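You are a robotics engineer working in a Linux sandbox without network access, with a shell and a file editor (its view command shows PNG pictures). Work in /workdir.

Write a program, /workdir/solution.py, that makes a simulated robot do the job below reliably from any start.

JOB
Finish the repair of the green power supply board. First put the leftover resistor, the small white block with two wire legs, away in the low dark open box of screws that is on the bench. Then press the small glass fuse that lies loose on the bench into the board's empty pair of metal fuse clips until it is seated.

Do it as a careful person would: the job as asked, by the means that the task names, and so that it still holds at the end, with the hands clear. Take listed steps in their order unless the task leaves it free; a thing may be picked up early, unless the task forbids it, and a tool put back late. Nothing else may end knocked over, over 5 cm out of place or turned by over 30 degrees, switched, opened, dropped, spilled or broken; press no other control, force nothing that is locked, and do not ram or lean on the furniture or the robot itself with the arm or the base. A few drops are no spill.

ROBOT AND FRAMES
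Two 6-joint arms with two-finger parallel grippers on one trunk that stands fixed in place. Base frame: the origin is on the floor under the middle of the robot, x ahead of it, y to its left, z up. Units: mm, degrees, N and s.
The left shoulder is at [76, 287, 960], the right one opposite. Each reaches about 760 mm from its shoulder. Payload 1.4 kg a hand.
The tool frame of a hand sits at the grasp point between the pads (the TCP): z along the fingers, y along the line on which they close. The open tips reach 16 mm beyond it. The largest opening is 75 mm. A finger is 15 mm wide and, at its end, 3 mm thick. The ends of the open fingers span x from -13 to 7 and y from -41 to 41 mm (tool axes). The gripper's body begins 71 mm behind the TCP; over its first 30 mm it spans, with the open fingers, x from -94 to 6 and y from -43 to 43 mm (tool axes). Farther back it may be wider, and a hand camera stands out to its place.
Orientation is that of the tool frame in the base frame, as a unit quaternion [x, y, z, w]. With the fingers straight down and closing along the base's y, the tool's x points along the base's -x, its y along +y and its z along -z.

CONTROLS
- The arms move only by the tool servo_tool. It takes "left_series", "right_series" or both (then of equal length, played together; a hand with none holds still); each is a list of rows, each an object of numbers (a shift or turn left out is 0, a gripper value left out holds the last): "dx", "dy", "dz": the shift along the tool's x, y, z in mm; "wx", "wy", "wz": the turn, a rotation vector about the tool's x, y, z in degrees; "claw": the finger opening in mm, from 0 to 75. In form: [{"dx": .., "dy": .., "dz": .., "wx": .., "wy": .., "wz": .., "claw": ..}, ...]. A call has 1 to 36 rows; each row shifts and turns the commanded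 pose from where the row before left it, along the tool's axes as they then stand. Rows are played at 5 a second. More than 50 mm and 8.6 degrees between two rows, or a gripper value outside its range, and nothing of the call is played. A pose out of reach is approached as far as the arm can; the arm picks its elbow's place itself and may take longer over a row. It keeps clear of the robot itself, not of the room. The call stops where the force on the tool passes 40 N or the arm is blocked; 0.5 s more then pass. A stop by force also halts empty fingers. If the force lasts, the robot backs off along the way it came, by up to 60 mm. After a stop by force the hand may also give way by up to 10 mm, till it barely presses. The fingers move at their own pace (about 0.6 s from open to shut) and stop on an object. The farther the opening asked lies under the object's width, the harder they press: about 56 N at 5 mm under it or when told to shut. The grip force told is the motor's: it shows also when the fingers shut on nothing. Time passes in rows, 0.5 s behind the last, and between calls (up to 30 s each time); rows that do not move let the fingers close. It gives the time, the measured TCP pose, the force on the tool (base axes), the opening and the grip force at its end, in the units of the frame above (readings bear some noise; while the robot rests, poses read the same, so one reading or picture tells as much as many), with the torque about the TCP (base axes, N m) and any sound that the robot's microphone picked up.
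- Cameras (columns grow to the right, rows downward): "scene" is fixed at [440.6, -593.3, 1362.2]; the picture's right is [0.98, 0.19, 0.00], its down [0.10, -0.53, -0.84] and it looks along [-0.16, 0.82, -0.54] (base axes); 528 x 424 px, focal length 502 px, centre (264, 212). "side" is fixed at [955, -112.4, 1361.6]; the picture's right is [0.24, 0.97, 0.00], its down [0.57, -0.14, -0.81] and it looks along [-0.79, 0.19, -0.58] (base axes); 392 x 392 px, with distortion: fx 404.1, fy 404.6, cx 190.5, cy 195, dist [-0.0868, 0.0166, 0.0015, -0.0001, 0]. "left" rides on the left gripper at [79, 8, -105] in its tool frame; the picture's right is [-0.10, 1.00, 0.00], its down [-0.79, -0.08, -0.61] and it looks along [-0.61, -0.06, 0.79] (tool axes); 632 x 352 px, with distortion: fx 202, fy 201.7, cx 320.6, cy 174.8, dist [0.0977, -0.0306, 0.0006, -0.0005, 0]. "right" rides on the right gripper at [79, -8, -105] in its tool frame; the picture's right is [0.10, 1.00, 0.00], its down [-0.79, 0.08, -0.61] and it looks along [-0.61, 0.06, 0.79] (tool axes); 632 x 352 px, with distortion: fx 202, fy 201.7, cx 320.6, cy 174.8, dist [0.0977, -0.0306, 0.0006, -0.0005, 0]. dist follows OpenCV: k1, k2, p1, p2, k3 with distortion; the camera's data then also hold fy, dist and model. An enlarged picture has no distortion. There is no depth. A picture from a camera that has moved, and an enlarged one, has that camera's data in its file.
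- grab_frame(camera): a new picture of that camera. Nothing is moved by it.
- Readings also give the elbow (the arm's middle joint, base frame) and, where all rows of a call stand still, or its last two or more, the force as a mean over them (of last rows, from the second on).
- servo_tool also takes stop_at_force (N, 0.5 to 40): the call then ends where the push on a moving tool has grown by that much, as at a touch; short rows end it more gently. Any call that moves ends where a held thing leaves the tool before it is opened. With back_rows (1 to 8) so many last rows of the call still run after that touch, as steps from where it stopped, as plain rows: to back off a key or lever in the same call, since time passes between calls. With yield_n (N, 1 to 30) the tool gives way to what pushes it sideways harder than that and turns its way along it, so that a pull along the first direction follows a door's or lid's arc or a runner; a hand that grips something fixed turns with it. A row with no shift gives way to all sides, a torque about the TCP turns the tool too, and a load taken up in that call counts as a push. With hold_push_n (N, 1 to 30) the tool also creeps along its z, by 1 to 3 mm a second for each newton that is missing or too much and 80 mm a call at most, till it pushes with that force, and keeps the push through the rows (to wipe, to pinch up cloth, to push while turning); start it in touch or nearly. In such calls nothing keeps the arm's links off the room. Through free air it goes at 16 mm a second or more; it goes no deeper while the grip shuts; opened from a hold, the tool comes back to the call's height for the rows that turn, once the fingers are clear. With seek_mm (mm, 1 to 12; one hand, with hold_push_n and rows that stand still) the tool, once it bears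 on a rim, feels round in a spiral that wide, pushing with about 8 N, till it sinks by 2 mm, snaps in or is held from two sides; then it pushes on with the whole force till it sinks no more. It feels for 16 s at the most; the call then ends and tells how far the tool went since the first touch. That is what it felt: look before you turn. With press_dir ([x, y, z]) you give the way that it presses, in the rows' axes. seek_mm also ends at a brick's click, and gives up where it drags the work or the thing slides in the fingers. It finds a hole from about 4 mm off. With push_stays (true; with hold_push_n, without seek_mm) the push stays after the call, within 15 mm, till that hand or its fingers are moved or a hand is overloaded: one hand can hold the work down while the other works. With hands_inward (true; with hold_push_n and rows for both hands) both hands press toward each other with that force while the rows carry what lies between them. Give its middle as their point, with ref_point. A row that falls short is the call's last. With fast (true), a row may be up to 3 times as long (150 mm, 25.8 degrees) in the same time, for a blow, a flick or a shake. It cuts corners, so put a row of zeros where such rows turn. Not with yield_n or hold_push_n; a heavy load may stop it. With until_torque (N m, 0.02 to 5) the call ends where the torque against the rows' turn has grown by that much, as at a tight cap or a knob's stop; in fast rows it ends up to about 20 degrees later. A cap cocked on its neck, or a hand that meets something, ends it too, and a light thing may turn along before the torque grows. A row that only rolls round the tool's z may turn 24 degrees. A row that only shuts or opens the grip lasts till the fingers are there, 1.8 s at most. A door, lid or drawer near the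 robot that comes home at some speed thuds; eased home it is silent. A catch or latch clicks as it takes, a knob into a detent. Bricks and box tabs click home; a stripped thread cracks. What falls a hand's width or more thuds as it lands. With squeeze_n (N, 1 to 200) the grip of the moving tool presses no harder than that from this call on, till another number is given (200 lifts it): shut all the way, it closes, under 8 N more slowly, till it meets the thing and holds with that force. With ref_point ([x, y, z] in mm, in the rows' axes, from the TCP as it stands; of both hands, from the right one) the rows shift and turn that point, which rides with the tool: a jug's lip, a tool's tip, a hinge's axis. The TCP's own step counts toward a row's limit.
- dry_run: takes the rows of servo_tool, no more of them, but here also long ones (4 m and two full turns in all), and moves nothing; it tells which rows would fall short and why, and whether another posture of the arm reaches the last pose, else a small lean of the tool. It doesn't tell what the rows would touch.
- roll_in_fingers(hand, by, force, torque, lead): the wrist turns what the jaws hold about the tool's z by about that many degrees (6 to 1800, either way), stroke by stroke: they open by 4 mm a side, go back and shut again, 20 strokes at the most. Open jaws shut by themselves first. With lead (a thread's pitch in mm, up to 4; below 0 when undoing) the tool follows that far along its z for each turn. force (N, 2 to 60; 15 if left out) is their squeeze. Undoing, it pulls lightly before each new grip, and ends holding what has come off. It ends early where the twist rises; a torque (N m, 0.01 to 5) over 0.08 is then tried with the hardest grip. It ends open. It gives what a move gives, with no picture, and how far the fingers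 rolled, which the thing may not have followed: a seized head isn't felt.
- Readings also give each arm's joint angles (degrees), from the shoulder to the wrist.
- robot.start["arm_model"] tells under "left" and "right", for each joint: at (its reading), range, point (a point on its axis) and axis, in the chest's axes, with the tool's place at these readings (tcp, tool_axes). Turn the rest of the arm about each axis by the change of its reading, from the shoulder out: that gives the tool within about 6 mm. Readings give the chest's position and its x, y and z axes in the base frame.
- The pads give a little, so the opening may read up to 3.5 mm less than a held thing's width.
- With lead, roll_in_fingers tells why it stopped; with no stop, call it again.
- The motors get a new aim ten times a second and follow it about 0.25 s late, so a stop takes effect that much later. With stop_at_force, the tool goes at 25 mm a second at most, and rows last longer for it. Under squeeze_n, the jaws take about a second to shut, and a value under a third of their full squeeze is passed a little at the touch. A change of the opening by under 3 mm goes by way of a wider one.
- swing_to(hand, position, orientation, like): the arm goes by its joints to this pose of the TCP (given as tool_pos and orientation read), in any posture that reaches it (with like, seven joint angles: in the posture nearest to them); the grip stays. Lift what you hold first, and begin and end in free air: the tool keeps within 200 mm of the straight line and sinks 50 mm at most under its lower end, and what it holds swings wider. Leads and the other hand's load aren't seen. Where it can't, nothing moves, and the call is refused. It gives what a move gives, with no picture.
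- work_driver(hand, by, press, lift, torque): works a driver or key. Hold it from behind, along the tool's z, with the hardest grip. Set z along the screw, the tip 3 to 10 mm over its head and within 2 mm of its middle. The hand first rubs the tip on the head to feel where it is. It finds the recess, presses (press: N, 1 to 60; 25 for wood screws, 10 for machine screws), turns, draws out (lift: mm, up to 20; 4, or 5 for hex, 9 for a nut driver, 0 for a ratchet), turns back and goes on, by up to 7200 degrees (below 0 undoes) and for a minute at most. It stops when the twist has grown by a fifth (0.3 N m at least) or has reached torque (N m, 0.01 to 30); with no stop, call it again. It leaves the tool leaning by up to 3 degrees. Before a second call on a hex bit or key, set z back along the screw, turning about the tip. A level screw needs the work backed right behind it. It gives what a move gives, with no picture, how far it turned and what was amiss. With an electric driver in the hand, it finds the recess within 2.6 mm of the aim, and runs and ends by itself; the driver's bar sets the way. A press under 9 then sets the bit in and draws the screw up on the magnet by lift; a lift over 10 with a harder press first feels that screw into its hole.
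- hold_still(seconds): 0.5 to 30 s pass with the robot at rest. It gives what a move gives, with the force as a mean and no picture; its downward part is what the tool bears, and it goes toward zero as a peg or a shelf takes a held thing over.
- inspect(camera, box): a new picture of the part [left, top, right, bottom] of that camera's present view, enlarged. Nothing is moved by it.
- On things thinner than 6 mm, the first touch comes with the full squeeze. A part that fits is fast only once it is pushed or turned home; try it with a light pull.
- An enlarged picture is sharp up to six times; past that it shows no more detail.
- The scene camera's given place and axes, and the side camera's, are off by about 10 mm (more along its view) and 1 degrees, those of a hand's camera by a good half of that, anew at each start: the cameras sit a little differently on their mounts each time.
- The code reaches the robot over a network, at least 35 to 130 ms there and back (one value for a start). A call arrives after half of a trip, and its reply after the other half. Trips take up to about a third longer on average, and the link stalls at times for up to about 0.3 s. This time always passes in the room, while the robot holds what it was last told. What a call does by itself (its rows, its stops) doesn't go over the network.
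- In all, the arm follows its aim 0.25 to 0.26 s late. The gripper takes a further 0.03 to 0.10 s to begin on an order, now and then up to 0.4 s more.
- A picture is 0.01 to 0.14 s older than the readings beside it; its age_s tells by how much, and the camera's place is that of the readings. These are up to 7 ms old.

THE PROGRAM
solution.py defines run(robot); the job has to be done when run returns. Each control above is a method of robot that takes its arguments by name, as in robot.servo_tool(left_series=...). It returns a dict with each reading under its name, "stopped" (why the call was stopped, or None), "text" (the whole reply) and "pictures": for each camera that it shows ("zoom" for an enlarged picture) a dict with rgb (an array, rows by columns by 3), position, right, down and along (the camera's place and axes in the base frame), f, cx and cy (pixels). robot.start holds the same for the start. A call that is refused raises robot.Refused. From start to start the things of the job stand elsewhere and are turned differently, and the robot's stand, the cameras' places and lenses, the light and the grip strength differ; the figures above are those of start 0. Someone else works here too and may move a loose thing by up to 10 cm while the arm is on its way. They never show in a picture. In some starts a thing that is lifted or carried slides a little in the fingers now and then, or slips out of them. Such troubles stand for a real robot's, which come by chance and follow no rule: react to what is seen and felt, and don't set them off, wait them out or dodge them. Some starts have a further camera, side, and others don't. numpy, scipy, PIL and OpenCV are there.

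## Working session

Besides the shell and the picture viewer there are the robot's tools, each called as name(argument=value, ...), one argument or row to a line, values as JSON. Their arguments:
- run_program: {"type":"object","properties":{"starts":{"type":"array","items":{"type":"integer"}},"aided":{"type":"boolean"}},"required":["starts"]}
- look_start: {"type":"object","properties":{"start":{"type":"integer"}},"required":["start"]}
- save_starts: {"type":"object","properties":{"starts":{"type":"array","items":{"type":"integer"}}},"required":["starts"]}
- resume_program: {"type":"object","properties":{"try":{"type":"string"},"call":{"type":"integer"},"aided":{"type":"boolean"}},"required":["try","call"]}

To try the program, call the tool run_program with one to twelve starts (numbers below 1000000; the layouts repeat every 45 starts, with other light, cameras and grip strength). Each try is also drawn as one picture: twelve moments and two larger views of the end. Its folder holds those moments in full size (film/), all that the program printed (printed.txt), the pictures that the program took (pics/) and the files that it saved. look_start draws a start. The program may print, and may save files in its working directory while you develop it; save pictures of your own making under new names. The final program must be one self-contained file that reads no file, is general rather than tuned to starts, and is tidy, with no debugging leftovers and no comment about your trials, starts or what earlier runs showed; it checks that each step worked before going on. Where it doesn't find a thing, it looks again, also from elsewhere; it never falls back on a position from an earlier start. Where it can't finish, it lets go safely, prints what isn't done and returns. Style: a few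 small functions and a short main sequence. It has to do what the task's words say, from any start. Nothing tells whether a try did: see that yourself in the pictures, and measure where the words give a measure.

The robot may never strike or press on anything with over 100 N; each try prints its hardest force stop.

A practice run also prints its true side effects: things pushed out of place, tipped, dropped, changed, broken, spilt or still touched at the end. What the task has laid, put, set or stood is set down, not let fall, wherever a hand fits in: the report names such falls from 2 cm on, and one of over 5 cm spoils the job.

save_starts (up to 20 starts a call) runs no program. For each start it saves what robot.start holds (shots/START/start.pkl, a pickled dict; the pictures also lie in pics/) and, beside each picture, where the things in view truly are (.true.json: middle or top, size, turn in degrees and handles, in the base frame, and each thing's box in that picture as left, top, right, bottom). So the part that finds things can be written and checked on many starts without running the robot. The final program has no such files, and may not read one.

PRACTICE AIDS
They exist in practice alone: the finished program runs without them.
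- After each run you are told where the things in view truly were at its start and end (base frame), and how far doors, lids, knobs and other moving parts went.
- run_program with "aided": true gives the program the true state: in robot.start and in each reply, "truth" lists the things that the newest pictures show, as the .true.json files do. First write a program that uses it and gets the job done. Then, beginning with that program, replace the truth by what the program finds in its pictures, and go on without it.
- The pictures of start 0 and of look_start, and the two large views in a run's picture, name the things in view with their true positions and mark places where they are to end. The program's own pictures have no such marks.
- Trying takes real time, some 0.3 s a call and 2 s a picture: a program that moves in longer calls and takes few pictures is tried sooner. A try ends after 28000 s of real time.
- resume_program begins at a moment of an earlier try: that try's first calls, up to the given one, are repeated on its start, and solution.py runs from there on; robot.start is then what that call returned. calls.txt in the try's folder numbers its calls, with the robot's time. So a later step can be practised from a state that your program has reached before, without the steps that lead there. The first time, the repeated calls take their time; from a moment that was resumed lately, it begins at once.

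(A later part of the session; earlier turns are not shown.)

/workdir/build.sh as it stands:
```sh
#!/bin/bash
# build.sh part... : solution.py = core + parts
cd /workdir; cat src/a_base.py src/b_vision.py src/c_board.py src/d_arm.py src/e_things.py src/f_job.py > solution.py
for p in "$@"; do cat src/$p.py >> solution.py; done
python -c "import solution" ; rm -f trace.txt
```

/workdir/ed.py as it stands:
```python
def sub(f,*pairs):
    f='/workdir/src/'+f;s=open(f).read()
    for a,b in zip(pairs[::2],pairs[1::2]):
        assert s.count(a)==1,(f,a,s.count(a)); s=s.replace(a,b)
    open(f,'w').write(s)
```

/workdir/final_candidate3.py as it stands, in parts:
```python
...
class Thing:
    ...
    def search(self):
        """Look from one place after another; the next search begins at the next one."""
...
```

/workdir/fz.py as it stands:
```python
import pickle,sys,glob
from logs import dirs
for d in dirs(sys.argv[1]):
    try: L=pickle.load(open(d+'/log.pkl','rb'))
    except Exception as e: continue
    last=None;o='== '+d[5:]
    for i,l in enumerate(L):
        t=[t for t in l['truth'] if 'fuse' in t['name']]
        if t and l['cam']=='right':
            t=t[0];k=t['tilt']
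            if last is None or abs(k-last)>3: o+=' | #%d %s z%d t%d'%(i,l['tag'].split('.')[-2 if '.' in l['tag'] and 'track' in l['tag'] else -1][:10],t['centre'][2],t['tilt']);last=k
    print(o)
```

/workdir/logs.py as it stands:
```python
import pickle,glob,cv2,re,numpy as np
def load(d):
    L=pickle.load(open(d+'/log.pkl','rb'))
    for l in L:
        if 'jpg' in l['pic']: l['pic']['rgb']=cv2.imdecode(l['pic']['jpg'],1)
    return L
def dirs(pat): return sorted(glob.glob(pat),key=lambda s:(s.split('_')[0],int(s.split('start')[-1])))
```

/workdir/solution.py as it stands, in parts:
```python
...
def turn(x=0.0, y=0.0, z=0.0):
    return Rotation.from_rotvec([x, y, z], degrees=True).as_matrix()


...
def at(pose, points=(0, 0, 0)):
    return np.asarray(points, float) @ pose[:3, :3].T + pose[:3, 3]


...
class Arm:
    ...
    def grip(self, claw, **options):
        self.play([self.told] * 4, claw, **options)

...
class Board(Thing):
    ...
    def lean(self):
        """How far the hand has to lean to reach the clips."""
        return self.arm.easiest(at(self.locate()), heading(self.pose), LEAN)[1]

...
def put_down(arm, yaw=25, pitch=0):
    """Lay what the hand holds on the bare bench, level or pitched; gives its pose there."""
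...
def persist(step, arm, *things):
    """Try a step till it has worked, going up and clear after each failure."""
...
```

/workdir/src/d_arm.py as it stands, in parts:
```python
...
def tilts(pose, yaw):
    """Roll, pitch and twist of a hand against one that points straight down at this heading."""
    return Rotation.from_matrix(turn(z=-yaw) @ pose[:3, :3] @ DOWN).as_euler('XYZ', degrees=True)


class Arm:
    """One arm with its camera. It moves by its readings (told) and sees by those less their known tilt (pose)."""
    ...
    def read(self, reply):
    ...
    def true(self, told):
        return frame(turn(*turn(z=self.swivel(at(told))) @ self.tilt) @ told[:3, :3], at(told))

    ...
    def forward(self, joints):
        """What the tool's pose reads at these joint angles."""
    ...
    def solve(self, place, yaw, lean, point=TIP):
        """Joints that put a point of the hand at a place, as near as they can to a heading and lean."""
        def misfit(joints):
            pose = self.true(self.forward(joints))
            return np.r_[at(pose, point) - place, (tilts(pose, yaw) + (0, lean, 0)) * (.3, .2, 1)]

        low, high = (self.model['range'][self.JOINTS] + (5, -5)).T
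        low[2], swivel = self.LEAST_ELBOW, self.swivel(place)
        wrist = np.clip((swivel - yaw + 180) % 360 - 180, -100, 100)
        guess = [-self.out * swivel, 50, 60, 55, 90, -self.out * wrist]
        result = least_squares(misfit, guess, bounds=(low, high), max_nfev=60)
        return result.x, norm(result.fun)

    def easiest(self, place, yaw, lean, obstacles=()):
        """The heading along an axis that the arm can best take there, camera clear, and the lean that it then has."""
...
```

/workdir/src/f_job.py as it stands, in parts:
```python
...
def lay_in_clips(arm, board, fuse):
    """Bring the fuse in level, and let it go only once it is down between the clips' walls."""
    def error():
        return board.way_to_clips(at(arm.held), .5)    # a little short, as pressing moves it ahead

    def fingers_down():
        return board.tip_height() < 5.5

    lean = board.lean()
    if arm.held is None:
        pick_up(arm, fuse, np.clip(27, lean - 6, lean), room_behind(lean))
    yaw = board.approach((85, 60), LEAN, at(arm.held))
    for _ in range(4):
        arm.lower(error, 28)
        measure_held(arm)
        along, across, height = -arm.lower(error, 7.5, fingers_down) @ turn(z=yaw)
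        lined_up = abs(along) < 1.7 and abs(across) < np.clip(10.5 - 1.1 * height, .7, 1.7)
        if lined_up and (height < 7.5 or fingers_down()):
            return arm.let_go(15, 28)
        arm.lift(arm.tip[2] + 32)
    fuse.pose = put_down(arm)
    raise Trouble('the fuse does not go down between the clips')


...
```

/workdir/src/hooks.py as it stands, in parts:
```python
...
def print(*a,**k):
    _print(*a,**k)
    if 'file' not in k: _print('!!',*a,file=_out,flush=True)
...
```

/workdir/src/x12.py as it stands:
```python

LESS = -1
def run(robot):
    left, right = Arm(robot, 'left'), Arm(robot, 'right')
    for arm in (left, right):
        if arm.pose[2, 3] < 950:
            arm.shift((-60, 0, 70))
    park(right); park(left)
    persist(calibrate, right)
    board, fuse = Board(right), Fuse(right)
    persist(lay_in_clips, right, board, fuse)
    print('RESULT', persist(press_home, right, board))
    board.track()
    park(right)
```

```bash
cd /workdir && python - <<'E'
import ed
ed.sub('f_job.py',"np.clip(27, lean - 6, lean)","min(lean, 31)")
ed.sub('d_arm.py','''        """Joints that put a point of the hand at a place, as near as they can to a heading and lean."""
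        def misfit(joints):
            pose = self.true(self.forward(joints))
            return np.r_[at(pose, point) - place, (tilts(pose, yaw) + (0, lean, 0)) * (.3, .2, 1)]
''','''        """Joints that put a point of the hand at a place, as near as they can to a heading and lean.

        To reach far, the hand rolls rather than lean steeply, which would bring its camera low."""
        def misfit(joints):
            pose = self.true(self.forward(joints))
            tilt = tilts(pose, yaw)
            too_steep = max(0, -tilt[1] - max(lean, 30))
            return np.r_[at(pose, point) - place, (tilt + (0, lean, 0)) * (.3, .2, 1), .8 * too_steep]
''')
E
sed -i '/^LESS/d' src/x12.py; ./build.sh && cat > reach2.py <<'E'
import pickle,numpy as np,glob,json,importlib
import solution as S, final_candidate3 as O
class R: pass
r=R();r.start=pickle.load(open('shots/1/start.pkl','rb'))
def show(M,side,place,yaw,lean):
    a=M.Arm(r,side);y,l=a.easiest(np.array(place,float),yaw,lean);o=[]
    for h in (85,60 if side=='right' else 35):
        hov=M.turn(z=y)@((.8*(35-h) if side=='left' else 0),0,h)
        j,_=a.solve(place+hov,y,lean);p=a.true(a.forward(j));t=M.tilts(p,y)
        o.append('r%3.0f l%3.0f e%.1f'%(t[0],-t[1],np.linalg.norm(M.at(p,M.TIP)-place-hov)))
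    return 'y%4.0f L%.0f '%(y,l)+' , '.join(o)
B={1:(587,-22,55),12:(532,-33,95),23:(516,0,80),25:(556,-58,92),34:(518,6,107),6:(478,40,163),28:(584,-54,-9)}
for n,(x,y,a) in B.items():
    c=np.r_[np.array([x,y])+S.turn(z=a)[:2,:2]@(14.1,-43.9),815]
    print('clips',n,show(O,'right',c,a,23),' => ',show(S,'right',c,a,23))
for b in ((605,192,-159),(604,207,18),(593,167,-26),(576,75,39),(579,188,-82),(585,343,110),(560,135,-54)):
    c=np.array([b[0],b[1],832.]);print('box',b,show(O,'left',c,b[2],15),' => ',show(S,'left',c,b[2],15))
E
python reach2.py; ./build.sh x12 hooks
```

```text
clips 1 y  55 L38 r -5 l 43 e0.2 , r -5 l 41 e0.2  =>  y  55 L32 r-19 l 34 e0.8 , r-17 l 33 e0.7
clips 12 y  95 L30 r-14 l 34 e0.3 , r-12 l 33 e0.3  =>  y  95 L30 r-15 l 30 e0.3 , r-13 l 30 e0.3
clips 23 y  80 L30 r -7 l 36 e0.2 , r -6 l 34 e0.2  =>  y  80 L30 r-11 l 31 e0.3 , r -9 l 31 e0.2
clips 25 y  92 L31 r-15 l 35 e0.3 , r-14 l 34 e0.3  =>  y  92 L30 r-17 l 30 e0.4 , r-15 l 30 e0.3
clips 34 y 107 L29 r-18 l 31 e0.4 , r-17 l 31 e0.3  =>  y 107 L29 r-19 l 30 e0.4 , r-17 l 30 e0.3
clips 6 y 343 L28 r  8 l 32 e0.2 , r  6 l 31 e0.1  =>  y 343 L28 r  9 l 30 e0.2 , r  7 l 30 e0.2
clips 28 y  -9 L24 r  2 l 30 e0.1 , r  1 l 28 e0.0  =>  y  -9 L24 r  2 l 30 e0.1 , r  1 l 28 e0.0
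box (605, 192, -159) y  21 L21 r -2 l 21 e0.1 , r -2 l 24 e0.1  =>  y  21 L21 r -2 l 21 e0.1 , r -2 l 24 e0.1
box (604, 207, 18) y  18 L20 r -1 l 20 e0.0 , r -2 l 23 e0.1  =>  y  18 L20 r -1 l 20 e0.0 , r -2 l 23 e0.1
box (593, 167, -26) y -26 L20 r  0 l 18 e0.0 , r  1 l 22 e0.1  =>  y -26 L20 r  0 l 18 e0.0 , r  1 l 22 e0.1
box (576, 75, 39) y  39 L22 r-10 l 24 e0.2 , r -8 l 24 e0.2  =>  y  39 L22 r-10 l 24 e0.2 , r -8 l 24 e0.2
box (579, 188, -82) y -82 L17 r  6 l 19 e0.1 , r  4 l 18 e0.1  =>  y -82 L17 r  6 l 19 e0.1 , r  4 l 18 e0.1
box (585, 343, 110) y 290 L16 r  7 l 18 e0.1 , r  4 l 17 e0.1  =>  y 290 L16 r  7 l 18 e0.1 , r  4 l 17 e0.1
box (560, 135, -54) y -54 L15 r  0 l 15 e0.0 , r  1 l 18 e0.0  =>  y -54 L15 r  0 l 15 e0.0 , r  1 l 18 e0.0
```

run_program(
  starts=[1,46,91,226,271,316,361,909091,68,70],
  aided=true,
)

```text
start 1: the program ran to its end; ended at 138 s after 202 calls; force stops 0; side effects: none; picture: runs/070_start1/film.png
truly, at the start (base frame, mm): power resistor middle [424.0, 61.0, 784.0], turned 142.0 degrees; box of wood screws middle [579.0, 188.0, 806.0], turned -82.0 degrees; power supply board middle [587.0, -22.0, 813.0], turned 55.0 degrees; glass fuse middle [490.0, -180.0, 783.0], turned -90.0 degrees; fan rotor middle [582.0, -18.0, 797.0], turned to -0.0 degrees (shut 0.0, open 360.0)
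truly, at the end (base frame, mm): power resistor middle [424.0, 61.0, 784.0], turned 142.0 degrees; box of wood screws middle [579.0, 188.0, 806.0], turned -82.0 degrees; power supply board middle [586.0, -21.0, 813.0], turned 56.0 degrees
truly, parts that move: fan rotor turns from 0 (shut) to 360 (open) degrees: -0 at the start, -0 to -0 on the way, -0 at the end; right bench drawer slides from 0 (shut) to 300 (open) mm: 0 at the start, 0 to 0 on the way, 0 at the end; iron heat knob turns from 0 (shut) to 270 (open) degrees: 0 at the start, 0 to 0 on the way, 0 at the end; air flow knob turns from 0 (shut) to 270 (open) degrees: 135 at the start, 135 to 135 on the way, 135 at the end; air heat knob turns from 0 (shut) to 270 (open) degrees: 0 at the start, 0 to 0 on the way, 0 at the end; air switch turns from -12 (shut) to 12 (open) degrees: -12 at the start, -12 to -12 on the way, -12 at the end
RESULT False

start 46: the program ran to its end; ended at 131 s after 169 calls; force stops 0; side effects: none; picture: runs/070_start46/film.png
truly, at the start (base frame, mm): power resistor middle [424.0, 61.0, 784.0], turned 142.0 degrees; box of wood screws middle [579.0, 188.0, 806.0], turned -82.0 degrees; power supply board middle [587.0, -22.0, 813.0], turned 55.0 degrees; fan rotor middle [582.0, -18.0, 797.0], turned to -0.0 degrees (shut 0.0, open 360.0)
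truly, at the end (base frame, mm): power resistor middle [424.0, 61.0, 784.0], turned 142.0 degrees; box of wood screws middle [579.0, 188.0, 806.0], turned -82.0 degrees; power supply board middle [586.0, -21.0, 813.0], turned 56.0 degrees
truly, parts that move: fan rotor turns from 0 (shut) to 360 (open) degrees: -0 at the start, -0.1 to -0 on the way, -0.1 at the end; right bench drawer slides from 0 (shut) to 300 (open) mm: 0 at the start, 0 to 0 on the way, 0 at the end; iron heat knob turns from 0 (shut) to 270 (open) degrees: 0 at the start, 0 to 0 on the way, 0 at the end; air flow knob turns from 0 (shut) to 270 (open) degrees: 135 at the start, 135 to 135 on the way, 135 at the end; air heat knob turns from 0 (shut) to 270 (open) degrees: 0 at the start, 0 to 0 on the way, 0 at the end; alcohol spray bottle trigger turns from 0 (shut) to 20 (open) degrees: -0 at the start, -0 to -0 on the way, -0 at the end; air switch turns from -12 (shut) to 12 (open) degrees: -12 at the start, -12 to -12 on the way, -12 at the end
RESULT False

start 91: the program ran to its end; ended at 104 s after 146 calls; force stops 0; side effects: none; picture: runs/070_start91/film.png
truly, at the start (base frame, mm): power resistor middle [424.0, 61.0, 784.0], turned 142.0 degrees; box of wood screws middle [579.0, 188.0, 806.0], turned -82.0 degrees; power supply board middle [587.0, -22.0, 813.0], turned 55.0 degrees; fan rotor middle [582.0, -18.0, 797.0], turned to -0.0 degrees (shut 0.0, open 360.0)
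truly, at the end (base frame, mm): power resistor middle [424.0, 61.0, 784.0], turned 142.0 degrees; box of wood screws middle [579.0, 188.0, 806.0], turned -82.0 degrees; power supply board middle [586.0, -21.0, 813.0], turned 56.0 degrees
truly, parts that move: fan rotor turns from 0 (shut) to 360 (open) degrees: -0 at the start, -0.1 to -0 on the way, -0.1 at the end; right bench drawer slides from 0 (shut) to 300 (open) mm: 0 at the start, 0 to 0 on the way, 0 at the end; iron heat knob turns from 0 (shut) to 270 (open) degrees: 0 at the start, 0 to 0 on the way, 0 at the end; air flow knob turns from 0 (shut) to 270 (open) degrees: 135 at the start, 135 to 135 on the way, 135 at the end; air heat knob turns from 0 (shut) to 270 (open) degrees: 0 at the start, 0 to 0 on the way, 0 at the end; alcohol spray bottle trigger turns from 0 (shut) to 20 (open) degrees: -0 at the start, -0 to -0 on the way, -0 at the end
RESULT True

start 226: the program ran to its end; ended at 133 s after 173 calls; force stops 0; side effects: none; picture: runs/070_start226/film.png
truly, at the start (base frame, mm): power resistor middle [424.0, 61.0, 784.0], turned 142.0 degrees; box of wood screws middle [579.0, 188.0, 806.0], turned -82.0 degrees; power supply board middle [587.0, -22.0, 813.0], turned 55.0 degrees; glass fuse middle [490.0, -180.0, 783.0], turned -90.0 degrees; fan rotor middle [582.0, -18.0, 797.0], turned to -0.0 degrees (shut 0.0, open 360.0)
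truly, at the end (base frame, mm): power resistor middle [424.0, 61.0, 784.0], turned 142.0 degrees; box of wood screws middle [579.0, 188.0, 806.0], turned -82.0 degrees; power supply board middle [586.0, -22.0, 813.0], turned 55.0 degrees
truly, parts that move: fan rotor turns from 0 (shut) to 360 (open) degrees: -0 at the start, -0 to -0 on the way, 0 at the end; right bench drawer slides from 0 (shut) to 300 (open) mm: 0 at the start, 0 to 0 on the way, 0 at the end; iron heat knob turns from 0 (shut) to 270 (open) degrees: 0 at the start, 0 to 0 on the way, 0 at the end; air flow knob turns from 0 (shut) to 270 (open) degrees: 135 at the start, 135 to 135 on the way, 135 at the end; air heat knob turns from 0 (shut) to 270 (open) degrees: 0 at the start, 0 to 0 on the way, 0 at the end; alcohol spray bottle trigger turns from 0 (shut) to 20 (open) degrees: -0 at the start, -0 to -0 on the way, -0 at the end; air switch turns from -12 (shut) to 12 (open) degrees: -12 at the start, -12 to -12 on the way, -12 at the end
RESULT True

start 271: the program ran to its end; ended at 129 s after 191 calls; force stops 0; side effects: none; picture: runs/070_start271/film.png
truly, at the start (base frame, mm): power resistor middle [424.0, 61.0, 784.0], turned 142.0 degrees; box of wood screws middle [579.0, 188.0, 806.0], turned -82.0 degrees; power supply board middle [587.0, -22.0, 813.0], turned 55.0 degrees; glass fuse middle [490.0, -180.0, 783.0], turned -90.0 degrees; fan rotor middle [582.0, -18.0, 797.0], turned to -0.0 degrees (shut 0.0, open 360.0)
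truly, at the end (base frame, mm): power resistor middle [424.0, 61.0, 784.0], turned 142.0 degrees; box of wood screws middle [579.0, 188.0, 806.0], turned -82.0 degrees; power supply board middle [587.0, -22.0, 813.0], turned 55.0 degrees
truly, parts that move: fan rotor turns from 0 (shut) to 360 (open) degrees: -0 at the start, -0 to -0 on the way, 0 at the end; right bench drawer slides from 0 (shut) to 300 (open) mm: 0 at the start, 0 to 0 on the way, 0 at the end; iron heat knob turns from 0 (shut) to 270 (open) degrees: 0 at the start, 0 to 0 on the way, 0 at the end; air flow knob turns from 0 (shut) to 270 (open) degrees: 135 at the start, 135 to 135 on the way, 135 at the end; air heat knob turns from 0 (shut) to 270 (open) degrees: 0 at the start, 0 to 0 on the way, 0 at the end; alcohol spray bottle trigger turns from 0 (shut) to 20 (open) degrees: -0 at the start, -0 to -0 on the way, -0 at the end; air switch turns from -12 (shut) to 12 (open) degrees: -12 at the start, -12 to -12 on the way, -12 at the end
RESULT True

start 316: the program ran to its end; ended at 112 s after 146 calls; force stops 0; side effects: none; picture: runs/070_start316/film.png
truly, at the start (base frame, mm): power resistor middle [424.0, 61.0, 784.0], turned 142.0 degrees; box of wood screws middle [579.0, 188.0, 806.0], turned -82.0 degrees; power supply board middle [587.0, -22.0, 813.0], turned 55.0 degrees; fan rotor middle [582.0, -18.0, 797.0], turned to -0.0 degrees (shut 0.0, open 360.0)
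truly, at the end (base frame, mm): power resistor middle [424.0, 61.0, 784.0], turned 142.0 degrees; box of wood screws middle [579.0, 188.0, 806.0], turned -82.0 degrees; power supply board middle [587.0, -22.0, 813.0], turned 55.0 degrees
truly, parts that move: fan rotor turns from 0 (shut) to 360 (open) degrees: -0 at the start, -0 to -0 on the way, 0 at the end; right bench drawer slides from 0 (shut) to 300 (open) mm: 0 at the start, 0 to 0 on the way, 0 at the end; iron heat knob turns from 0 (shut) to 270 (open) degrees: 0 at the start, 0 to 0 on the way, 0 at the end; air flow knob turns from 0 (shut) to 270 (open) degrees: 135 at the start, 135 to 135 on the way, 135 at the end; air heat knob turns from 0 (shut) to 270 (open) degrees: 0 at the start, 0 to 0 on the way, 0 at the end; alcohol spray bottle trigger turns from 0 (shut) to 20 (open) degrees: -0 at the start, -0 to -0 on the way, -0 at the end; air switch turns from -12 (shut) to 12 (open) degrees: -12 at the start, -12 to -12 on the way, -12 at the end
RESULT True

start 361: the program ran to its end; ended at 102 s after 131 calls; force stops 0; side effects: none; picture: runs/070_start361/film.png
truly, at the start (base frame, mm): power resistor middle [424.0, 61.0, 784.0], turned 142.0 degrees; box of wood screws middle [579.0, 188.0, 806.0], turned -82.0 degrees; power supply board middle [587.0, -22.0, 813.0], turned 55.0 degrees; fan rotor middle [582.0, -18.0, 797.0], turned to -0.0 degrees (shut 0.0, open 360.0)
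truly, at the end (base frame, mm): power resistor middle [424.0, 61.0, 784.0], turned 142.0 degrees; box of wood screws middle [579.0, 188.0, 806.0], turned -82.0 degrees; power supply board middle [587.0, -22.0, 813.0], turned 55.0 degrees
truly, parts that move: fan rotor turns from 0 (shut) to 360 (open) degrees: -0 at the start, -0 to -0 on the way, 0 at the end; right bench drawer slides from 0 (shut) to 300 (open) mm: 0 at the start, 0 to 0 on the way, 0 at the end; iron heat knob turns from 0 (shut) to 270 (open) degrees: 0 at the start, 0 to 0 on the way, 0 at the end; air flow knob turns from 0 (shut) to 270 (open) degrees: 135 at the start, 135 to 135 on the way, 135 at the end; alcohol spray bottle trigger turns from 0 (shut) to 20 (open) degrees: -0 at the start, -0 to -0 on the way, -0 at the end; air heat knob turns from 0 (shut) to 270 (open) degrees: 0 at the start, 0 to 0 on the way, 0 at the end; air switch turns from -12 (shut) to 12 (open) degrees: -12 at the start, -12 to -12 on the way, -12 at the end
RESULT True

start 909091: the program ran to its end; ended at 107 s after 139 calls; force stops 0; side effects: none; picture: runs/070_start909091/film.png
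truly, at the start (base frame, mm): power resistor middle [424.0, 61.0, 784.0], turned 142.0 degrees; box of wood screws middle [579.0, 188.0, 806.0], turned -82.0 degrees; power supply board middle [587.0, -22.0, 813.0], turned 55.0 degrees; fan rotor middle [582.0, -18.0, 797.0], turned to -0.0 degrees (shut 0.0, open 360.0)
truly, at the end (base frame, mm): power resistor middle [424.0, 61.0, 784.0], turned 142.0 degrees; box of wood screws middle [579.0, 188.0, 806.0], turned -82.0 degrees; power supply board middle [586.0, -21.0, 813.0], turned 56.0 degrees
truly, parts that move: fan rotor turns from 0 (shut) to 360 (open) degrees: -0 at the start, -0 to -0 on the way, -0 at the end; right bench drawer slides from 0 (shut) to 300 (open) mm: 0 at the start, 0 to 0 on the way, 0 at the end; alcohol spray bottle trigger turns from 0 (shut) to 20 (open) degrees: -0 at the start, -0 to -0 on the way, -0 at the end; air heat knob turns from 0 (shut) to 270 (open) degrees: 0 at the start, 0 to 0 on the way, 0 at the end; air switch turns from -12 (shut) to 12 (open) degrees: -12 at the start, -12 to -12 on the way, -12 at the end; left bench drawer slides from 0 (shut) to 300 (open) mm: 0 at the start, 0 to 0 on the way, 0 at the end
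RESULT True

start 68: the program ran to its end; ended at 124 s after 159 calls; force stops 0; side effects: none; picture: runs/070_start68/film.png
truly, at the start (base frame, mm): power resistor middle [361.0, 164.0, 784.0], turned -49.0 degrees; box of wood screws middle [510.0, 147.0, 806.0], turned -7.0 degrees; power supply board middle [516.0, 0.0, 813.0], turned 80.0 degrees; glass fuse middle [440.0, -180.0, 783.0], turned -90.0 degrees; fan rotor middle [510.0, 1.0, 797.0], turned to 0.0 degrees (shut 0.0, open 360.0); board wire middle [580.0, 85.0, 792.0]; board wire middle [588.0, 79.0, 792.0]
truly, at the end (base frame, mm): power resistor middle [361.0, 164.0, 784.0], turned -49.0 degrees; box of wood screws middle [510.0, 147.0, 806.0], turned -7.0 degrees; power supply board middle [516.0, 0.0, 813.0], turned 80.0 degrees; right bench drawer middle [531.0, -375.0, 666.0], slid to 0.0 (shut 0.0, open 300.0)
truly, parts that move: fan rotor turns from 0 (shut) to 360 (open) degrees: 0 at the start, 0 to 0 on the way, 0 at the end; right bench drawer slides from 0 (shut) to 300 (open) mm: 0 at the start, 0 to 0 on the way, 0 at the end; left bench drawer slides from 0 (shut) to 300 (open) mm: 0 at the start, 0 to 0 on the way, 0 at the end; air flow knob turns from 0 (shut) to 270 (open) degrees: 135 at the start, 135 to 135 on the way, 135 at the end; iron heat knob turns from 0 (shut) to 270 (open) degrees: 0 at the start, 0 to 0 on the way, 0 at the end; air heat knob turns from 0 (shut) to 270 (open) degrees: 0 at the start, 0 to 0 on the way, 0 at the end; alcohol spray bottle trigger turns from 0 (shut) to 20 (open) degrees: -0 at the start, -0 to -0 on the way, -0 at the end
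RESULT True

start 70: the program ran to its end; ended at 92 s after 123 calls; force stops 0; side effects: none; picture: runs/070_start70/film.png
truly, at the start (base frame, mm): power resistor middle [389.0, -21.0, 784.0], turned -53.0 degrees; box of wood screws middle [492.0, 240.0, 806.0], turned 57.0 degrees; power supply board middle [556.0, -58.0, 813.0], turned 92.0 degrees; glass fuse middle [440.0, -230.0, 783.0], turned -90.0 degrees; fan rotor middle [550.0, -58.0, 797.0], turned to 0.0 degrees (shut 0.0, open 360.0); board wire middle [603.0, 38.0, 792.0]; board wire middle [611.0, 34.0, 792.0]
truly, at the end (base frame, mm): power resistor middle [389.0, -21.0, 784.0], turned -53.0 degrees; box of wood screws middle [492.0, 240.0, 806.0], turned 57.0 degrees; power supply board middle [556.0, -58.0, 813.0], turned 92.0 degrees; right bench drawer middle [531.0, -425.0, 666.0], slid to 0.0 (shut 0.0, open 300.0)
truly, parts that move: fan rotor turns from 0 (shut) to 360 (open) degrees: 0 at the start, 0 to 0 on the way, -0 at the end; right bench drawer slides from 0 (shut) to 300 (open) mm: 0 at the start, 0 to 0 on the way, 0 at the end; alcohol spray bottle trigger turns from 0 (shut) to 20 (open) degrees: -0 at the start, -0 to -0 on the way, -0 at the end; left bench drawer slides from 0 (shut) to 300 (open) mm: 0 at the start, 0 to 0 on the way, 0 at the end
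RESULT True
```

```bash
cd /workdir; python tl.py 'runs/070_*' | cut -c1-150; python fz.py 'runs/070_*' | cut -c1-260; for s in 1 46 91 226 271 316 361 909091; do echo == $s; python - <<E
import re
T=open('runs/070_start$s/trace.txt').read().split('\n')
last=None;true=None
for t in T:
    if 'BOARD' in t and 'fuse [' in t: last=t
    if t.startswith('t') and ('lay_in_clips.lift' in t or 'let_go.grip' in t) and last:
        print(re.sub(r' +',' ',last[last.index('BOARD'):last.index('BOARD')+9]+last[last.index('tip'):]),'|','let go' if 'let_go' in t else 'lift');last=None
    if 'stroke' in t and t.startswith('t'): print('   stroke',re.search(r'F \[.*?\]',t)[0],'snap' if 'snap' in t else '')
E
done
```

```text
070_start1 pick r-0 l32 | rel r-26 l29 y65 | true (25, 821.0) after [(45, 819.0), (68, 819.0)] SNAP
070_start46 pick r-1 l31 | rel r-26 l30 y64 | true (49, 822.0) after [(45, 819.0), (45, 819.0)] SNAP
070_start68 pick r-1 l30 | rel r-12 l29 y85 | true (8, 821.0) after [(0, 819.0), (0, 819.0)] SNAP
070_start70 pick r-2 l30 | rel r-15 l28 y94 | true (14, 820.0) after [(0, 819.0), (0, 819.0)] SNAP
070_start91 pick r0 l31 | rel r-25 l30 y64 | true (18, 821.0) after [(0, 819.0), (0, 819.0)] SNAP
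070_start226 pick r-1 l32 | rel r-26 l30 y64 | true (18, 821.0) after [(0, 819.0), (0, 819.0)] SNAP
070_start271 pick r1 l32 | rel r-25 l30 y63 | true (20, 821.0) after [(0, 819.0), (0, 819.0)] SNAP
070_start316 pick r0 l32 | rel r-26 l30 y65 | true (16, 821.0) after [(0, 819.0), (0, 819.0)] SNAP
070_start361 pick r-0 l31 | rel r-26 l29 y64 | true (21, 822.0) after [(0, 819.0), (0, 819.0)] SNAP
070_start909091 pick r-0 l32 | rel r-26 l30 y64 | true (18, 821.0) after [(0, 819.0), (0, 819.0)] SNAP
== 070_start1 | #0 calibrate_ z783 t0 | #44 approach z914 t26 | #63 lower z819 t45 | #69 lower z820 t71
== 070_start46 | #2 search_r z783 t0 | #32 approach z916 t50 | #53 lower z819 t45 | #62 lower z820 t60 | #73 track_r z819 t45
== 070_start68 | #0 calibrate_ z783 t0 | #31 approach z913 t9 | #66 lower z819 t0
== 070_start70 | #0 calibrate_ z783 t0 | #32 approach z910 t17 | #49 lower z819 t0
== 070_start91 | #2 search_r z783 t0 | #33 approach z916 t19 | #54 lower z819 t0
== 070_start226 | #0 calibrate_ z783 t0 | #31 approach z917 t18 | #69 lower z819 t0
== 070_start271 | #0 calibrate_ z783 t0 | #54 approach z912 t20 | #73 lower z819 t0
== 070_start316 | #2 search_r z783 t0 | #33 approach z915 t17 | #55 lower z819 t0
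== 070_start361 | #2 search_r z783 t0 | #31 approach z916 t21 | #49 lower z819 t0
== 070_start909091 | #2 search_r z783 t0 | #30 approach z917 t19 | #50 lower z819 t0
== 1
BOARD 13 tip [-1.9 -0.7 3.9] tilts [-20. -33.4 0.7] fuse [0.4 0.5 6.4] [1. 1.1] | let go
   stroke F [-10.5  -5.6   0.5] 
   stroke F [-10.1  -4.8   1. ] 
== 46
BOARD 14 tip [-0.9 -1. 4.5] tilts [-20.3 -33.7 0.1] fuse [0.9 0.2 7.3] [0.9 2.1] | let go
   stroke F [-7.7 -4.4  0.5] 
   stroke F [-9.9 -5.2  0.9] 
== 91
BOARD 14 tip [-0.7 -0.6 4.5] tilts [-20. -33.9 -0.1] fuse [0.3 0.2 6.4] [0.8 2.4] | let go
   stroke F [-12.9  -5.6   0. ] snap
== 226
BOARD 15 tip [ 0.6 -0.8 5.1] tilts [-19.9 -33.4 0.6] fuse [ 1.7 -0. 6.9] [1.1 1.5] | lift
BOARD 14 tip [-2. -0.9 4.1] tilts [-19.7 -32.9 0.6] fuse [-0.8 -0.1 5.9] [0.9 1. ] | let go
   stroke F [-7.9 -4.4  1.6] snap
== 271
BOARD 14 tip [-2.4 -1. 4.5] tilts [-19.7 -32.5 0.4] fuse [-0.4 -0. 6.6] [0.7 0.8] | let go
   stroke F [-9.5 -5.1  1.1] snap
== 316
BOARD 12 tip [-0.8 -0.7 4.3] tilts [-20. -34.2 0.2] fuse [0.4 0.1 5.6] [1.1 2.4] | let go
   stroke F [3.3 1.6 0.4] snap
== 361
BOARD 15 tip [-0.9 -0.6 5.3] tilts [-20. -32.6 1.1] fuse [-0.1 0.2 7.7] [1.3 0.8] | let go
   stroke F [-3.7 -1.6 -0.1] snap
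== 909091
BOARD 14 tip [-0.1 -0.6 4.6] tilts [-20.2 -33.5 0.1] fuse [0.5 0.2 6.7] [0.8 1.8] | let go
   stroke F [-14.3  -8.1  -0.1] snap
```

```bash
cd /workdir && python - <<'E'
import ed
ed.sub('d_arm.py',"max(0, -tilt[1] - max(lean, 30))","max(0, -tilt[1] - 33)")
E
grep -n "arm.go(\|self.go(\|approach(" src/*.py | grep -v "^src/x\|resume" | cut -c1-150; ./build.sh; python reach2.py | head -7; ./build.sh x12 hooks
```

```text
src/d_arm.py:188:            self.go(np.r_[self.tip[:2], BENCH + 120], self.yaw, -tilts(self.pose, self.yaw)[1])
src/e_things.py:18:            self.arm.go((x, y, BENCH + 190), 0, 0)
src/e_things.py:36:    def approach(self, heights, lean, point=TIP, claw=None):
src/e_things.py:43:            self.arm.go(at(self.pose) + hover, yaw, lean, point, claw)
src/f_job.py:6:        arm.go((410, arm.out * y, BENCH + 105), 0, 0, claw=55)
src/f_job.py:31:    yaw, drag = part.approach((110, 55), lean, claw=part.OPENING + 10), 0
src/f_job.py:58:        arm.go(arm.bare_spot + height * UP, yaw, pitch - tilts(inv(arm.held), 0)[1])
src/f_job.py:74:    yaw = box.approach((85, 60, 35), 15, at(arm.held))
src/f_job.py:109:    yaw = board.approach((85, 60), LEAN, at(arm.held))
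src/f_job.py:128:        board.approach((85, 50), LEAN)
src/f_job.py:142:    yaw = board.approach((85, 50), 33, claw=11)
src/f_job.py:182:    arm.go((250, 400 * arm.out, 1000), 0, 0)
clips 1 y  55 L38 r -5 l 43 e0.2 , r -5 l 41 e0.2  =>  y  55 L34 r-16 l 36 e0.7 , r-14 l 36 e0.6
clips 12 y  95 L30 r-14 l 34 e0.3 , r-12 l 33 e0.3  =>  y  95 L30 r-14 l 33 e0.3 , r-12 l 33 e0.3
clips 23 y  80 L30 r -7 l 36 e0.2 , r -6 l 34 e0.2  =>  y  80 L30 r -9 l 33 e0.2 , r -6 l 33 e0.2
clips 25 y  92 L31 r-15 l 35 e0.3 , r-14 l 34 e0.3  =>  y  92 L31 r-16 l 33 e0.3 , r-14 l 33 e0.3
clips 34 y 107 L29 r-18 l 31 e0.4 , r-17 l 31 e0.3  =>  y 107 L29 r-18 l 31 e0.4 , r-17 l 31 e0.3
clips 6 y 343 L28 r  8 l 32 e0.2 , r  6 l 31 e0.1  =>  y 343 L28 r  8 l 32 e0.2 , r  6 l 31 e0.1
clips 28 y  -9 L24 r  2 l 30 e0.1 , r  1 l 28 e0.0  =>  y  -9 L24 r  2 l 30 e0.1 , r  1 l 28 e0.0
```

```bash
cd /workdir && python - <<'E'
import ed
ed.sub('d_arm.py',"max(0, -tilt[1] - 33)","max(0, -tilt[1] - max(lean, 33))")
E
./build.sh; diff solution.py final_candidate3.py; ./build.sh x12 hooks
```

```text
407,409c407
<         """Joints that put a point of the hand at a place, as near as they can to a heading and lean.
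< 
<         To reach far, the hand rolls rather than lean steeply, which would bring its camera low."""
---
>         """Joints that put a point of the hand at a place, as near as they can to a heading and lean."""
412,414c410
<             tilt = tilts(pose, yaw)
<             too_steep = max(0, -tilt[1] - max(lean, 33))
<             return np.r_[at(pose, point) - place, (tilt + (0, lean, 0)) * (.3, .2, 1), .8 * too_steep]
---
>             return np.r_[at(pose, point) - place, (tilts(pose, yaw) + (0, lean, 0)) * (.3, .2, 1)]
768c764
<         pick_up(arm, fuse, min(lean, 31), room_behind(lean))
---
>         pick_up(arm, fuse, np.clip(27, lean - 6, lean), room_behind(lean))
```

run_program(
  starts=[1,46,91,226,271,316,361,909091],
  aided=true,
)

```text
start 1: the program ran to its end; ended at 103 s after 142 calls; force stops 0; side effects: none; picture: runs/071_start1/film.png
truly, at the start (base frame, mm): power resistor middle [424.0, 61.0, 784.0], turned 142.0 degrees; box of wood screws middle [579.0, 188.0, 806.0], turned -82.0 degrees; power supply board middle [587.0, -22.0, 813.0], turned 55.0 degrees; glass fuse middle [490.0, -180.0, 783.0], turned -90.0 degrees; fan rotor middle [582.0, -18.0, 797.0], turned to -0.0 degrees (shut 0.0, open 360.0)
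truly, at the end (base frame, mm): power resistor middle [424.0, 61.0, 784.0], turned 142.0 degrees; box of wood screws middle [579.0, 188.0, 806.0], turned -82.0 degrees; power supply board middle [587.0, -22.0, 813.0], turned 55.0 degrees
truly, parts that move: fan rotor turns from 0 (shut) to 360 (open) degrees: -0 at the start, -0 to -0 on the way, 0 at the end; right bench drawer slides from 0 (shut) to 300 (open) mm: 0 at the start, 0 to 0 on the way, 0 at the end; iron heat knob turns from 0 (shut) to 270 (open) degrees: 0 at the start, 0 to 0 on the way, 0 at the end; air flow knob turns from 0 (shut) to 270 (open) degrees: 135 at the start, 135 to 135 on the way, 135 at the end; air heat knob turns from 0 (shut) to 270 (open) degrees: 0 at the start, 0 to 0 on the way, 0 at the end; air switch turns from -12 (shut) to 12 (open) degrees: -12 at the start, -12 to -12 on the way, -12 at the end
RESULT True

start 46: the program ran to its end; ended at 128 s after 167 calls; force stops 0; side effects: none; picture: runs/071_start46/film.png
truly, at the start (base frame, mm): power resistor middle [424.0, 61.0, 784.0], turned 142.0 degrees; box of wood screws middle [579.0, 188.0, 806.0], turned -82.0 degrees; power supply board middle [587.0, -22.0, 813.0], turned 55.0 degrees; fan rotor middle [582.0, -18.0, 797.0], turned to -0.0 degrees (shut 0.0, open 360.0)
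truly, at the end (base frame, mm): power resistor middle [424.0, 61.0, 784.0], turned 142.0 degrees; box of wood screws middle [579.0, 188.0, 806.0], turned -82.0 degrees; power supply board middle [587.0, -22.0, 813.0], turned 55.0 degrees
truly, parts that move: fan rotor turns from 0 (shut) to 360 (open) degrees: -0 at the start, -0.1 to -0 on the way, -0.1 at the end; right bench drawer slides from 0 (shut) to 300 (open) mm: 0 at the start, 0 to 0 on the way, 0 at the end; iron heat knob turns from 0 (shut) to 270 (open) degrees: 0 at the start, 0 to 0 on the way, 0 at the end; air flow knob turns from 0 (shut) to 270 (open) degrees: 135 at the start, 135 to 135 on the way, 135 at the end; air heat knob turns from 0 (shut) to 270 (open) degrees: 0 at the start, 0 to 0 on the way, 0 at the end; alcohol spray bottle trigger turns from 0 (shut) to 20 (open) degrees: -0 at the start, -0 to -0 on the way, -0 at the end; air switch turns from -12 (shut) to 12 (open) degrees: -12 at the start, -12 to -12 on the way, -12 at the end
RESULT True

start 91: the program ran to its end; ended at 131 s after 193 calls; force stops 0; side effects: none; picture: runs/071_start91/film.png
truly, at the start (base frame, mm): power resistor middle [424.0, 61.0, 784.0], turned 142.0 degrees; box of wood screws middle [579.0, 188.0, 806.0], turned -82.0 degrees; power supply board middle [587.0, -22.0, 813.0], turned 55.0 degrees; fan rotor middle [582.0, -18.0, 797.0], turned to -0.0 degrees (shut 0.0, open 360.0)
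truly, at the end (base frame, mm): power resistor middle [424.0, 61.0, 784.0], turned 142.0 degrees; box of wood screws middle [579.0, 188.0, 806.0], turned -82.0 degrees; power supply board middle [586.0, -21.0, 813.0], turned 56.0 degrees
truly, parts that move: fan rotor turns from 0 (shut) to 360 (open) degrees: -0 at the start, -0 to -0 on the way, 0 at the end; right bench drawer slides from 0 (shut) to 300 (open) mm: 0 at the start, 0 to 0 on the way, 0 at the end; iron heat knob turns from 0 (shut) to 270 (open) degrees: 0 at the start, 0 to 0 on the way, 0 at the end; air flow knob turns from 0 (shut) to 270 (open) degrees: 135 at the start, 135 to 135 on the way, 135 at the end; air heat knob turns from 0 (shut) to 270 (open) degrees: 0 at the start, 0 to 0 on the way, 0 at the end; alcohol spray bottle trigger turns from 0 (shut) to 20 (open) degrees: -0 at the start, -0 to -0 on the way, -0 at the end; air switch turns from -12 (shut) to 12 (open) degrees: -12 at the start, -12 to -12 on the way, -12 at the end
RESULT True

start 226: the program ran to its end; ended at 146 s after 190 calls; force stops 0; side effects: none; picture: runs/071_start226/film.png
truly, at the start (base frame, mm): power resistor middle [424.0, 61.0, 784.0], turned 142.0 degrees; box of wood screws middle [579.0, 188.0, 806.0], turned -82.0 degrees; power supply board middle [587.0, -22.0, 813.0], turned 55.0 degrees; glass fuse middle [490.0, -180.0, 783.0], turned -90.0 degrees; fan rotor middle [582.0, -18.0, 797.0], turned to -0.0 degrees (shut 0.0, open 360.0)
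truly, at the end (base frame, mm): power resistor middle [424.0, 61.0, 784.0], turned 142.0 degrees; box of wood screws middle [579.0, 188.0, 806.0], turned -82.0 degrees; power supply board middle [587.0, -22.0, 813.0], turned 55.0 degrees
truly, parts that move: fan rotor turns from 0 (shut) to 360 (open) degrees: -0 at the start, -0 to -0 on the way, 0 at the end; right bench drawer slides from 0 (shut) to 300 (open) mm: 0 at the start, 0 to 0 on the way, 0 at the end; iron heat knob turns from 0 (shut) to 270 (open) degrees: 0 at the start, 0 to 0 on the way, 0 at the end; air flow knob turns from 0 (shut) to 270 (open) degrees: 135 at the start, 135 to 135 on the way, 135 at the end; air heat knob turns from 0 (shut) to 270 (open) degrees: 0 at the start, 0 to 0 on the way, 0 at the end; alcohol spray bottle trigger turns from 0 (shut) to 20 (open) degrees: -0 at the start, -0 to -0 on the way, -0 at the end; air switch turns from -12 (shut) to 12 (open) degrees: -12 at the start, -12 to -12 on the way, -12 at the end
RESULT True

start 271: the program ran to its end; ended at 94 s after 131 calls; force stops 0; side effects: none; picture: runs/071_start271/film.png
truly, at the start (base frame, mm): power resistor middle [424.0, 61.0, 784.0], turned 142.0 degrees; box of wood screws middle [579.0, 188.0, 806.0], turned -82.0 degrees; power supply board middle [587.0, -22.0, 813.0], turned 55.0 degrees; glass fuse middle [490.0, -180.0, 783.0], turned -90.0 degrees; fan rotor middle [582.0, -18.0, 797.0], turned to -0.0 degrees (shut 0.0, open 360.0)
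truly, at the end (base frame, mm): power resistor middle [424.0, 61.0, 784.0], turned 142.0 degrees; box of wood screws middle [579.0, 188.0, 806.0], turned -82.0 degrees; power supply board middle [587.0, -22.0, 813.0], turned 55.0 degrees
truly, parts that move: fan rotor turns from 0 (shut) to 360 (open) degrees: -0 at the start, -0 to -0 on the way, 0 at the end; right bench drawer slides from 0 (shut) to 300 (open) mm: 0 at the start, 0 to 0 on the way, 0 at the end; iron heat knob turns from 0 (shut) to 270 (open) degrees: 0 at the start, 0 to 0 on the way, 0 at the end; air flow knob turns from 0 (shut) to 270 (open) degrees: 135 at the start, 135 to 135 on the way, 135 at the end; air heat knob turns from 0 (shut) to 270 (open) degrees: 0 at the start, 0 to 0 on the way, 0 at the end; alcohol spray bottle trigger turns from 0 (shut) to 20 (open) degrees: -0 at the start, -0 to -0 on the way, -0 at the end; air switch turns from -12 (shut) to 12 (open) degrees: -12 at the start, -12 to -12 on the way, -12 at the end
RESULT True

start 316: the program ran to its end; ended at 125 s after 164 calls; force stops 0; side effects: none; picture: runs/071_start316/film.png
truly, at the start (base frame, mm): power resistor middle [424.0, 61.0, 784.0], turned 142.0 degrees; box of wood screws middle [579.0, 188.0, 806.0], turned -82.0 degrees; power supply board middle [587.0, -22.0, 813.0], turned 55.0 degrees; fan rotor middle [582.0, -18.0, 797.0], turned to -0.0 degrees (shut 0.0, open 360.0)
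truly, at the end (base frame, mm): power resistor middle [424.0, 61.0, 784.0], turned 142.0 degrees; box of wood screws middle [579.0, 188.0, 806.0], turned -82.0 degrees; power supply board middle [587.0, -22.0, 813.0], turned 55.0 degrees
truly, parts that move: fan rotor turns from 0 (shut) to 360 (open) degrees: -0 at the start, -0 to -0 on the way, 0 at the end; right bench drawer slides from 0 (shut) to 300 (open) mm: 0 at the start, 0 to 0 on the way, 0 at the end; iron heat knob turns from 0 (shut) to 270 (open) degrees: 0 at the start, 0 to 0 on the way, 0 at the end; air flow knob turns from 0 (shut) to 270 (open) degrees: 135 at the start, 135 to 135 on the way, 135 at the end; air heat knob turns from 0 (shut) to 270 (open) degrees: 0 at the start, 0 to 0 on the way, 0 at the end; alcohol spray bottle trigger turns from 0 (shut) to 20 (open) degrees: -0 at the start, -0 to -0 on the way, -0 at the end
RESULT True

start 361: the program ran to its end; ended at 102 s after 131 calls; force stops 0; side effects: none; picture: runs/071_start361/film.png
truly, at the start (base frame, mm): power resistor middle [424.0, 61.0, 784.0], turned 142.0 degrees; box of wood screws middle [579.0, 188.0, 806.0], turned -82.0 degrees; power supply board middle [587.0, -22.0, 813.0], turned 55.0 degrees; fan rotor middle [582.0, -18.0, 797.0], turned to -0.0 degrees (shut 0.0, open 360.0)
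truly, at the end (base frame, mm): power resistor middle [424.0, 61.0, 784.0], turned 142.0 degrees; box of wood screws middle [579.0, 188.0, 806.0], turned -82.0 degrees; power supply board middle [586.0, -21.0, 813.0], turned 56.0 degrees
truly, parts that move: fan rotor turns from 0 (shut) to 360 (open) degrees: -0 at the start, -0 to -0 on the way, -0 at the end; right bench drawer slides from 0 (shut) to 300 (open) mm: 0 at the start, 0 to 0 on the way, 0 at the end; iron heat knob turns from 0 (shut) to 270 (open) degrees: 0 at the start, 0 to 0 on the way, 0 at the end; air flow knob turns from 0 (shut) to 270 (open) degrees: 135 at the start, 135 to 135 on the way, 135 at the end; alcohol spray bottle trigger turns from 0 (shut) to 20 (open) degrees: -0 at the start, -0 to -0 on the way, -0 at the end; air heat knob turns from 0 (shut) to 270 (open) degrees: 0 at the start, 0 to 0 on the way, 0 at the end; air switch turns from -12 (shut) to 12 (open) degrees: -12 at the start, -12 to -12 on the way, -12 at the end
RESULT True

start 909091: the program ran to its end; ended at 107 s after 142 calls; force stops 0; side effects: none; picture: runs/071_start909091/film.png
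truly, at the start (base frame, mm): power resistor middle [424.0, 61.0, 784.0], turned 142.0 degrees; box of wood screws middle [579.0, 188.0, 806.0], turned -82.0 degrees; power supply board middle [587.0, -22.0, 813.0], turned 55.0 degrees; fan rotor middle [582.0, -18.0, 797.0], turned to -0.0 degrees (shut 0.0, open 360.0)
truly, at the end (base frame, mm): power resistor middle [424.0, 61.0, 784.0], turned 142.0 degrees; box of wood screws middle [579.0, 188.0, 806.0], turned -82.0 degrees; power supply board middle [587.0, -22.0, 813.0], turned 55.0 degrees
truly, parts that move: fan rotor turns from 0 (shut) to 360 (open) degrees: -0 at the start, -0 to -0 on the way, 0 at the end; right bench drawer slides from 0 (shut) to 300 (open) mm: 0 at the start, 0 to 0 on the way, 0 at the end; alcohol spray bottle trigger turns from 0 (shut) to 20 (open) degrees: -0 at the start, -0 to -0 on the way, -0 at the end; air heat knob turns from 0 (shut) to 270 (open) degrees: 0 at the start, 0 to 0 on the way, 0 at the end; left bench drawer slides from 0 (shut) to 300 (open) mm: 0 at the start, 0 to 0 on the way, 0 at the end
RESULT True
```

```bash
cd /workdir && ./build.sh && cp solution.py final_candidate4.py && python - <<'E'
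s=open('src/x12.py').read()
s=s.replace("    print('RESULT'","    right.grip(15)\n    persist(take_from_clips, right, board)\n    fuse.pose = put_down(right)\n    persist(lay_in_clips, right, board, fuse)\n    print('RESULT'")
open('src/x13.py','w').write(s)
E
./build.sh x13 hooks; tail -18 src/x13.py
```

```text
def run(robot):
    left, right = Arm(robot, 'left'), Arm(robot, 'right')
    for arm in (left, right):
        if arm.pose[2, 3] < 950:
            arm.shift((-60, 0, 70))
    park(right); park(left)
    persist(calibrate, right)
    board, fuse = Board(right), Fuse(right)
    persist(lay_in_clips, right, board, fuse)
    right.grip(15)
    persist(take_from_clips, right, board)
    fuse.pose = put_down(right)
    persist(lay_in_clips, right, board, fuse)
    print('RESULT', persist(press_home, right, board))
    board.track()
    park(right)
```

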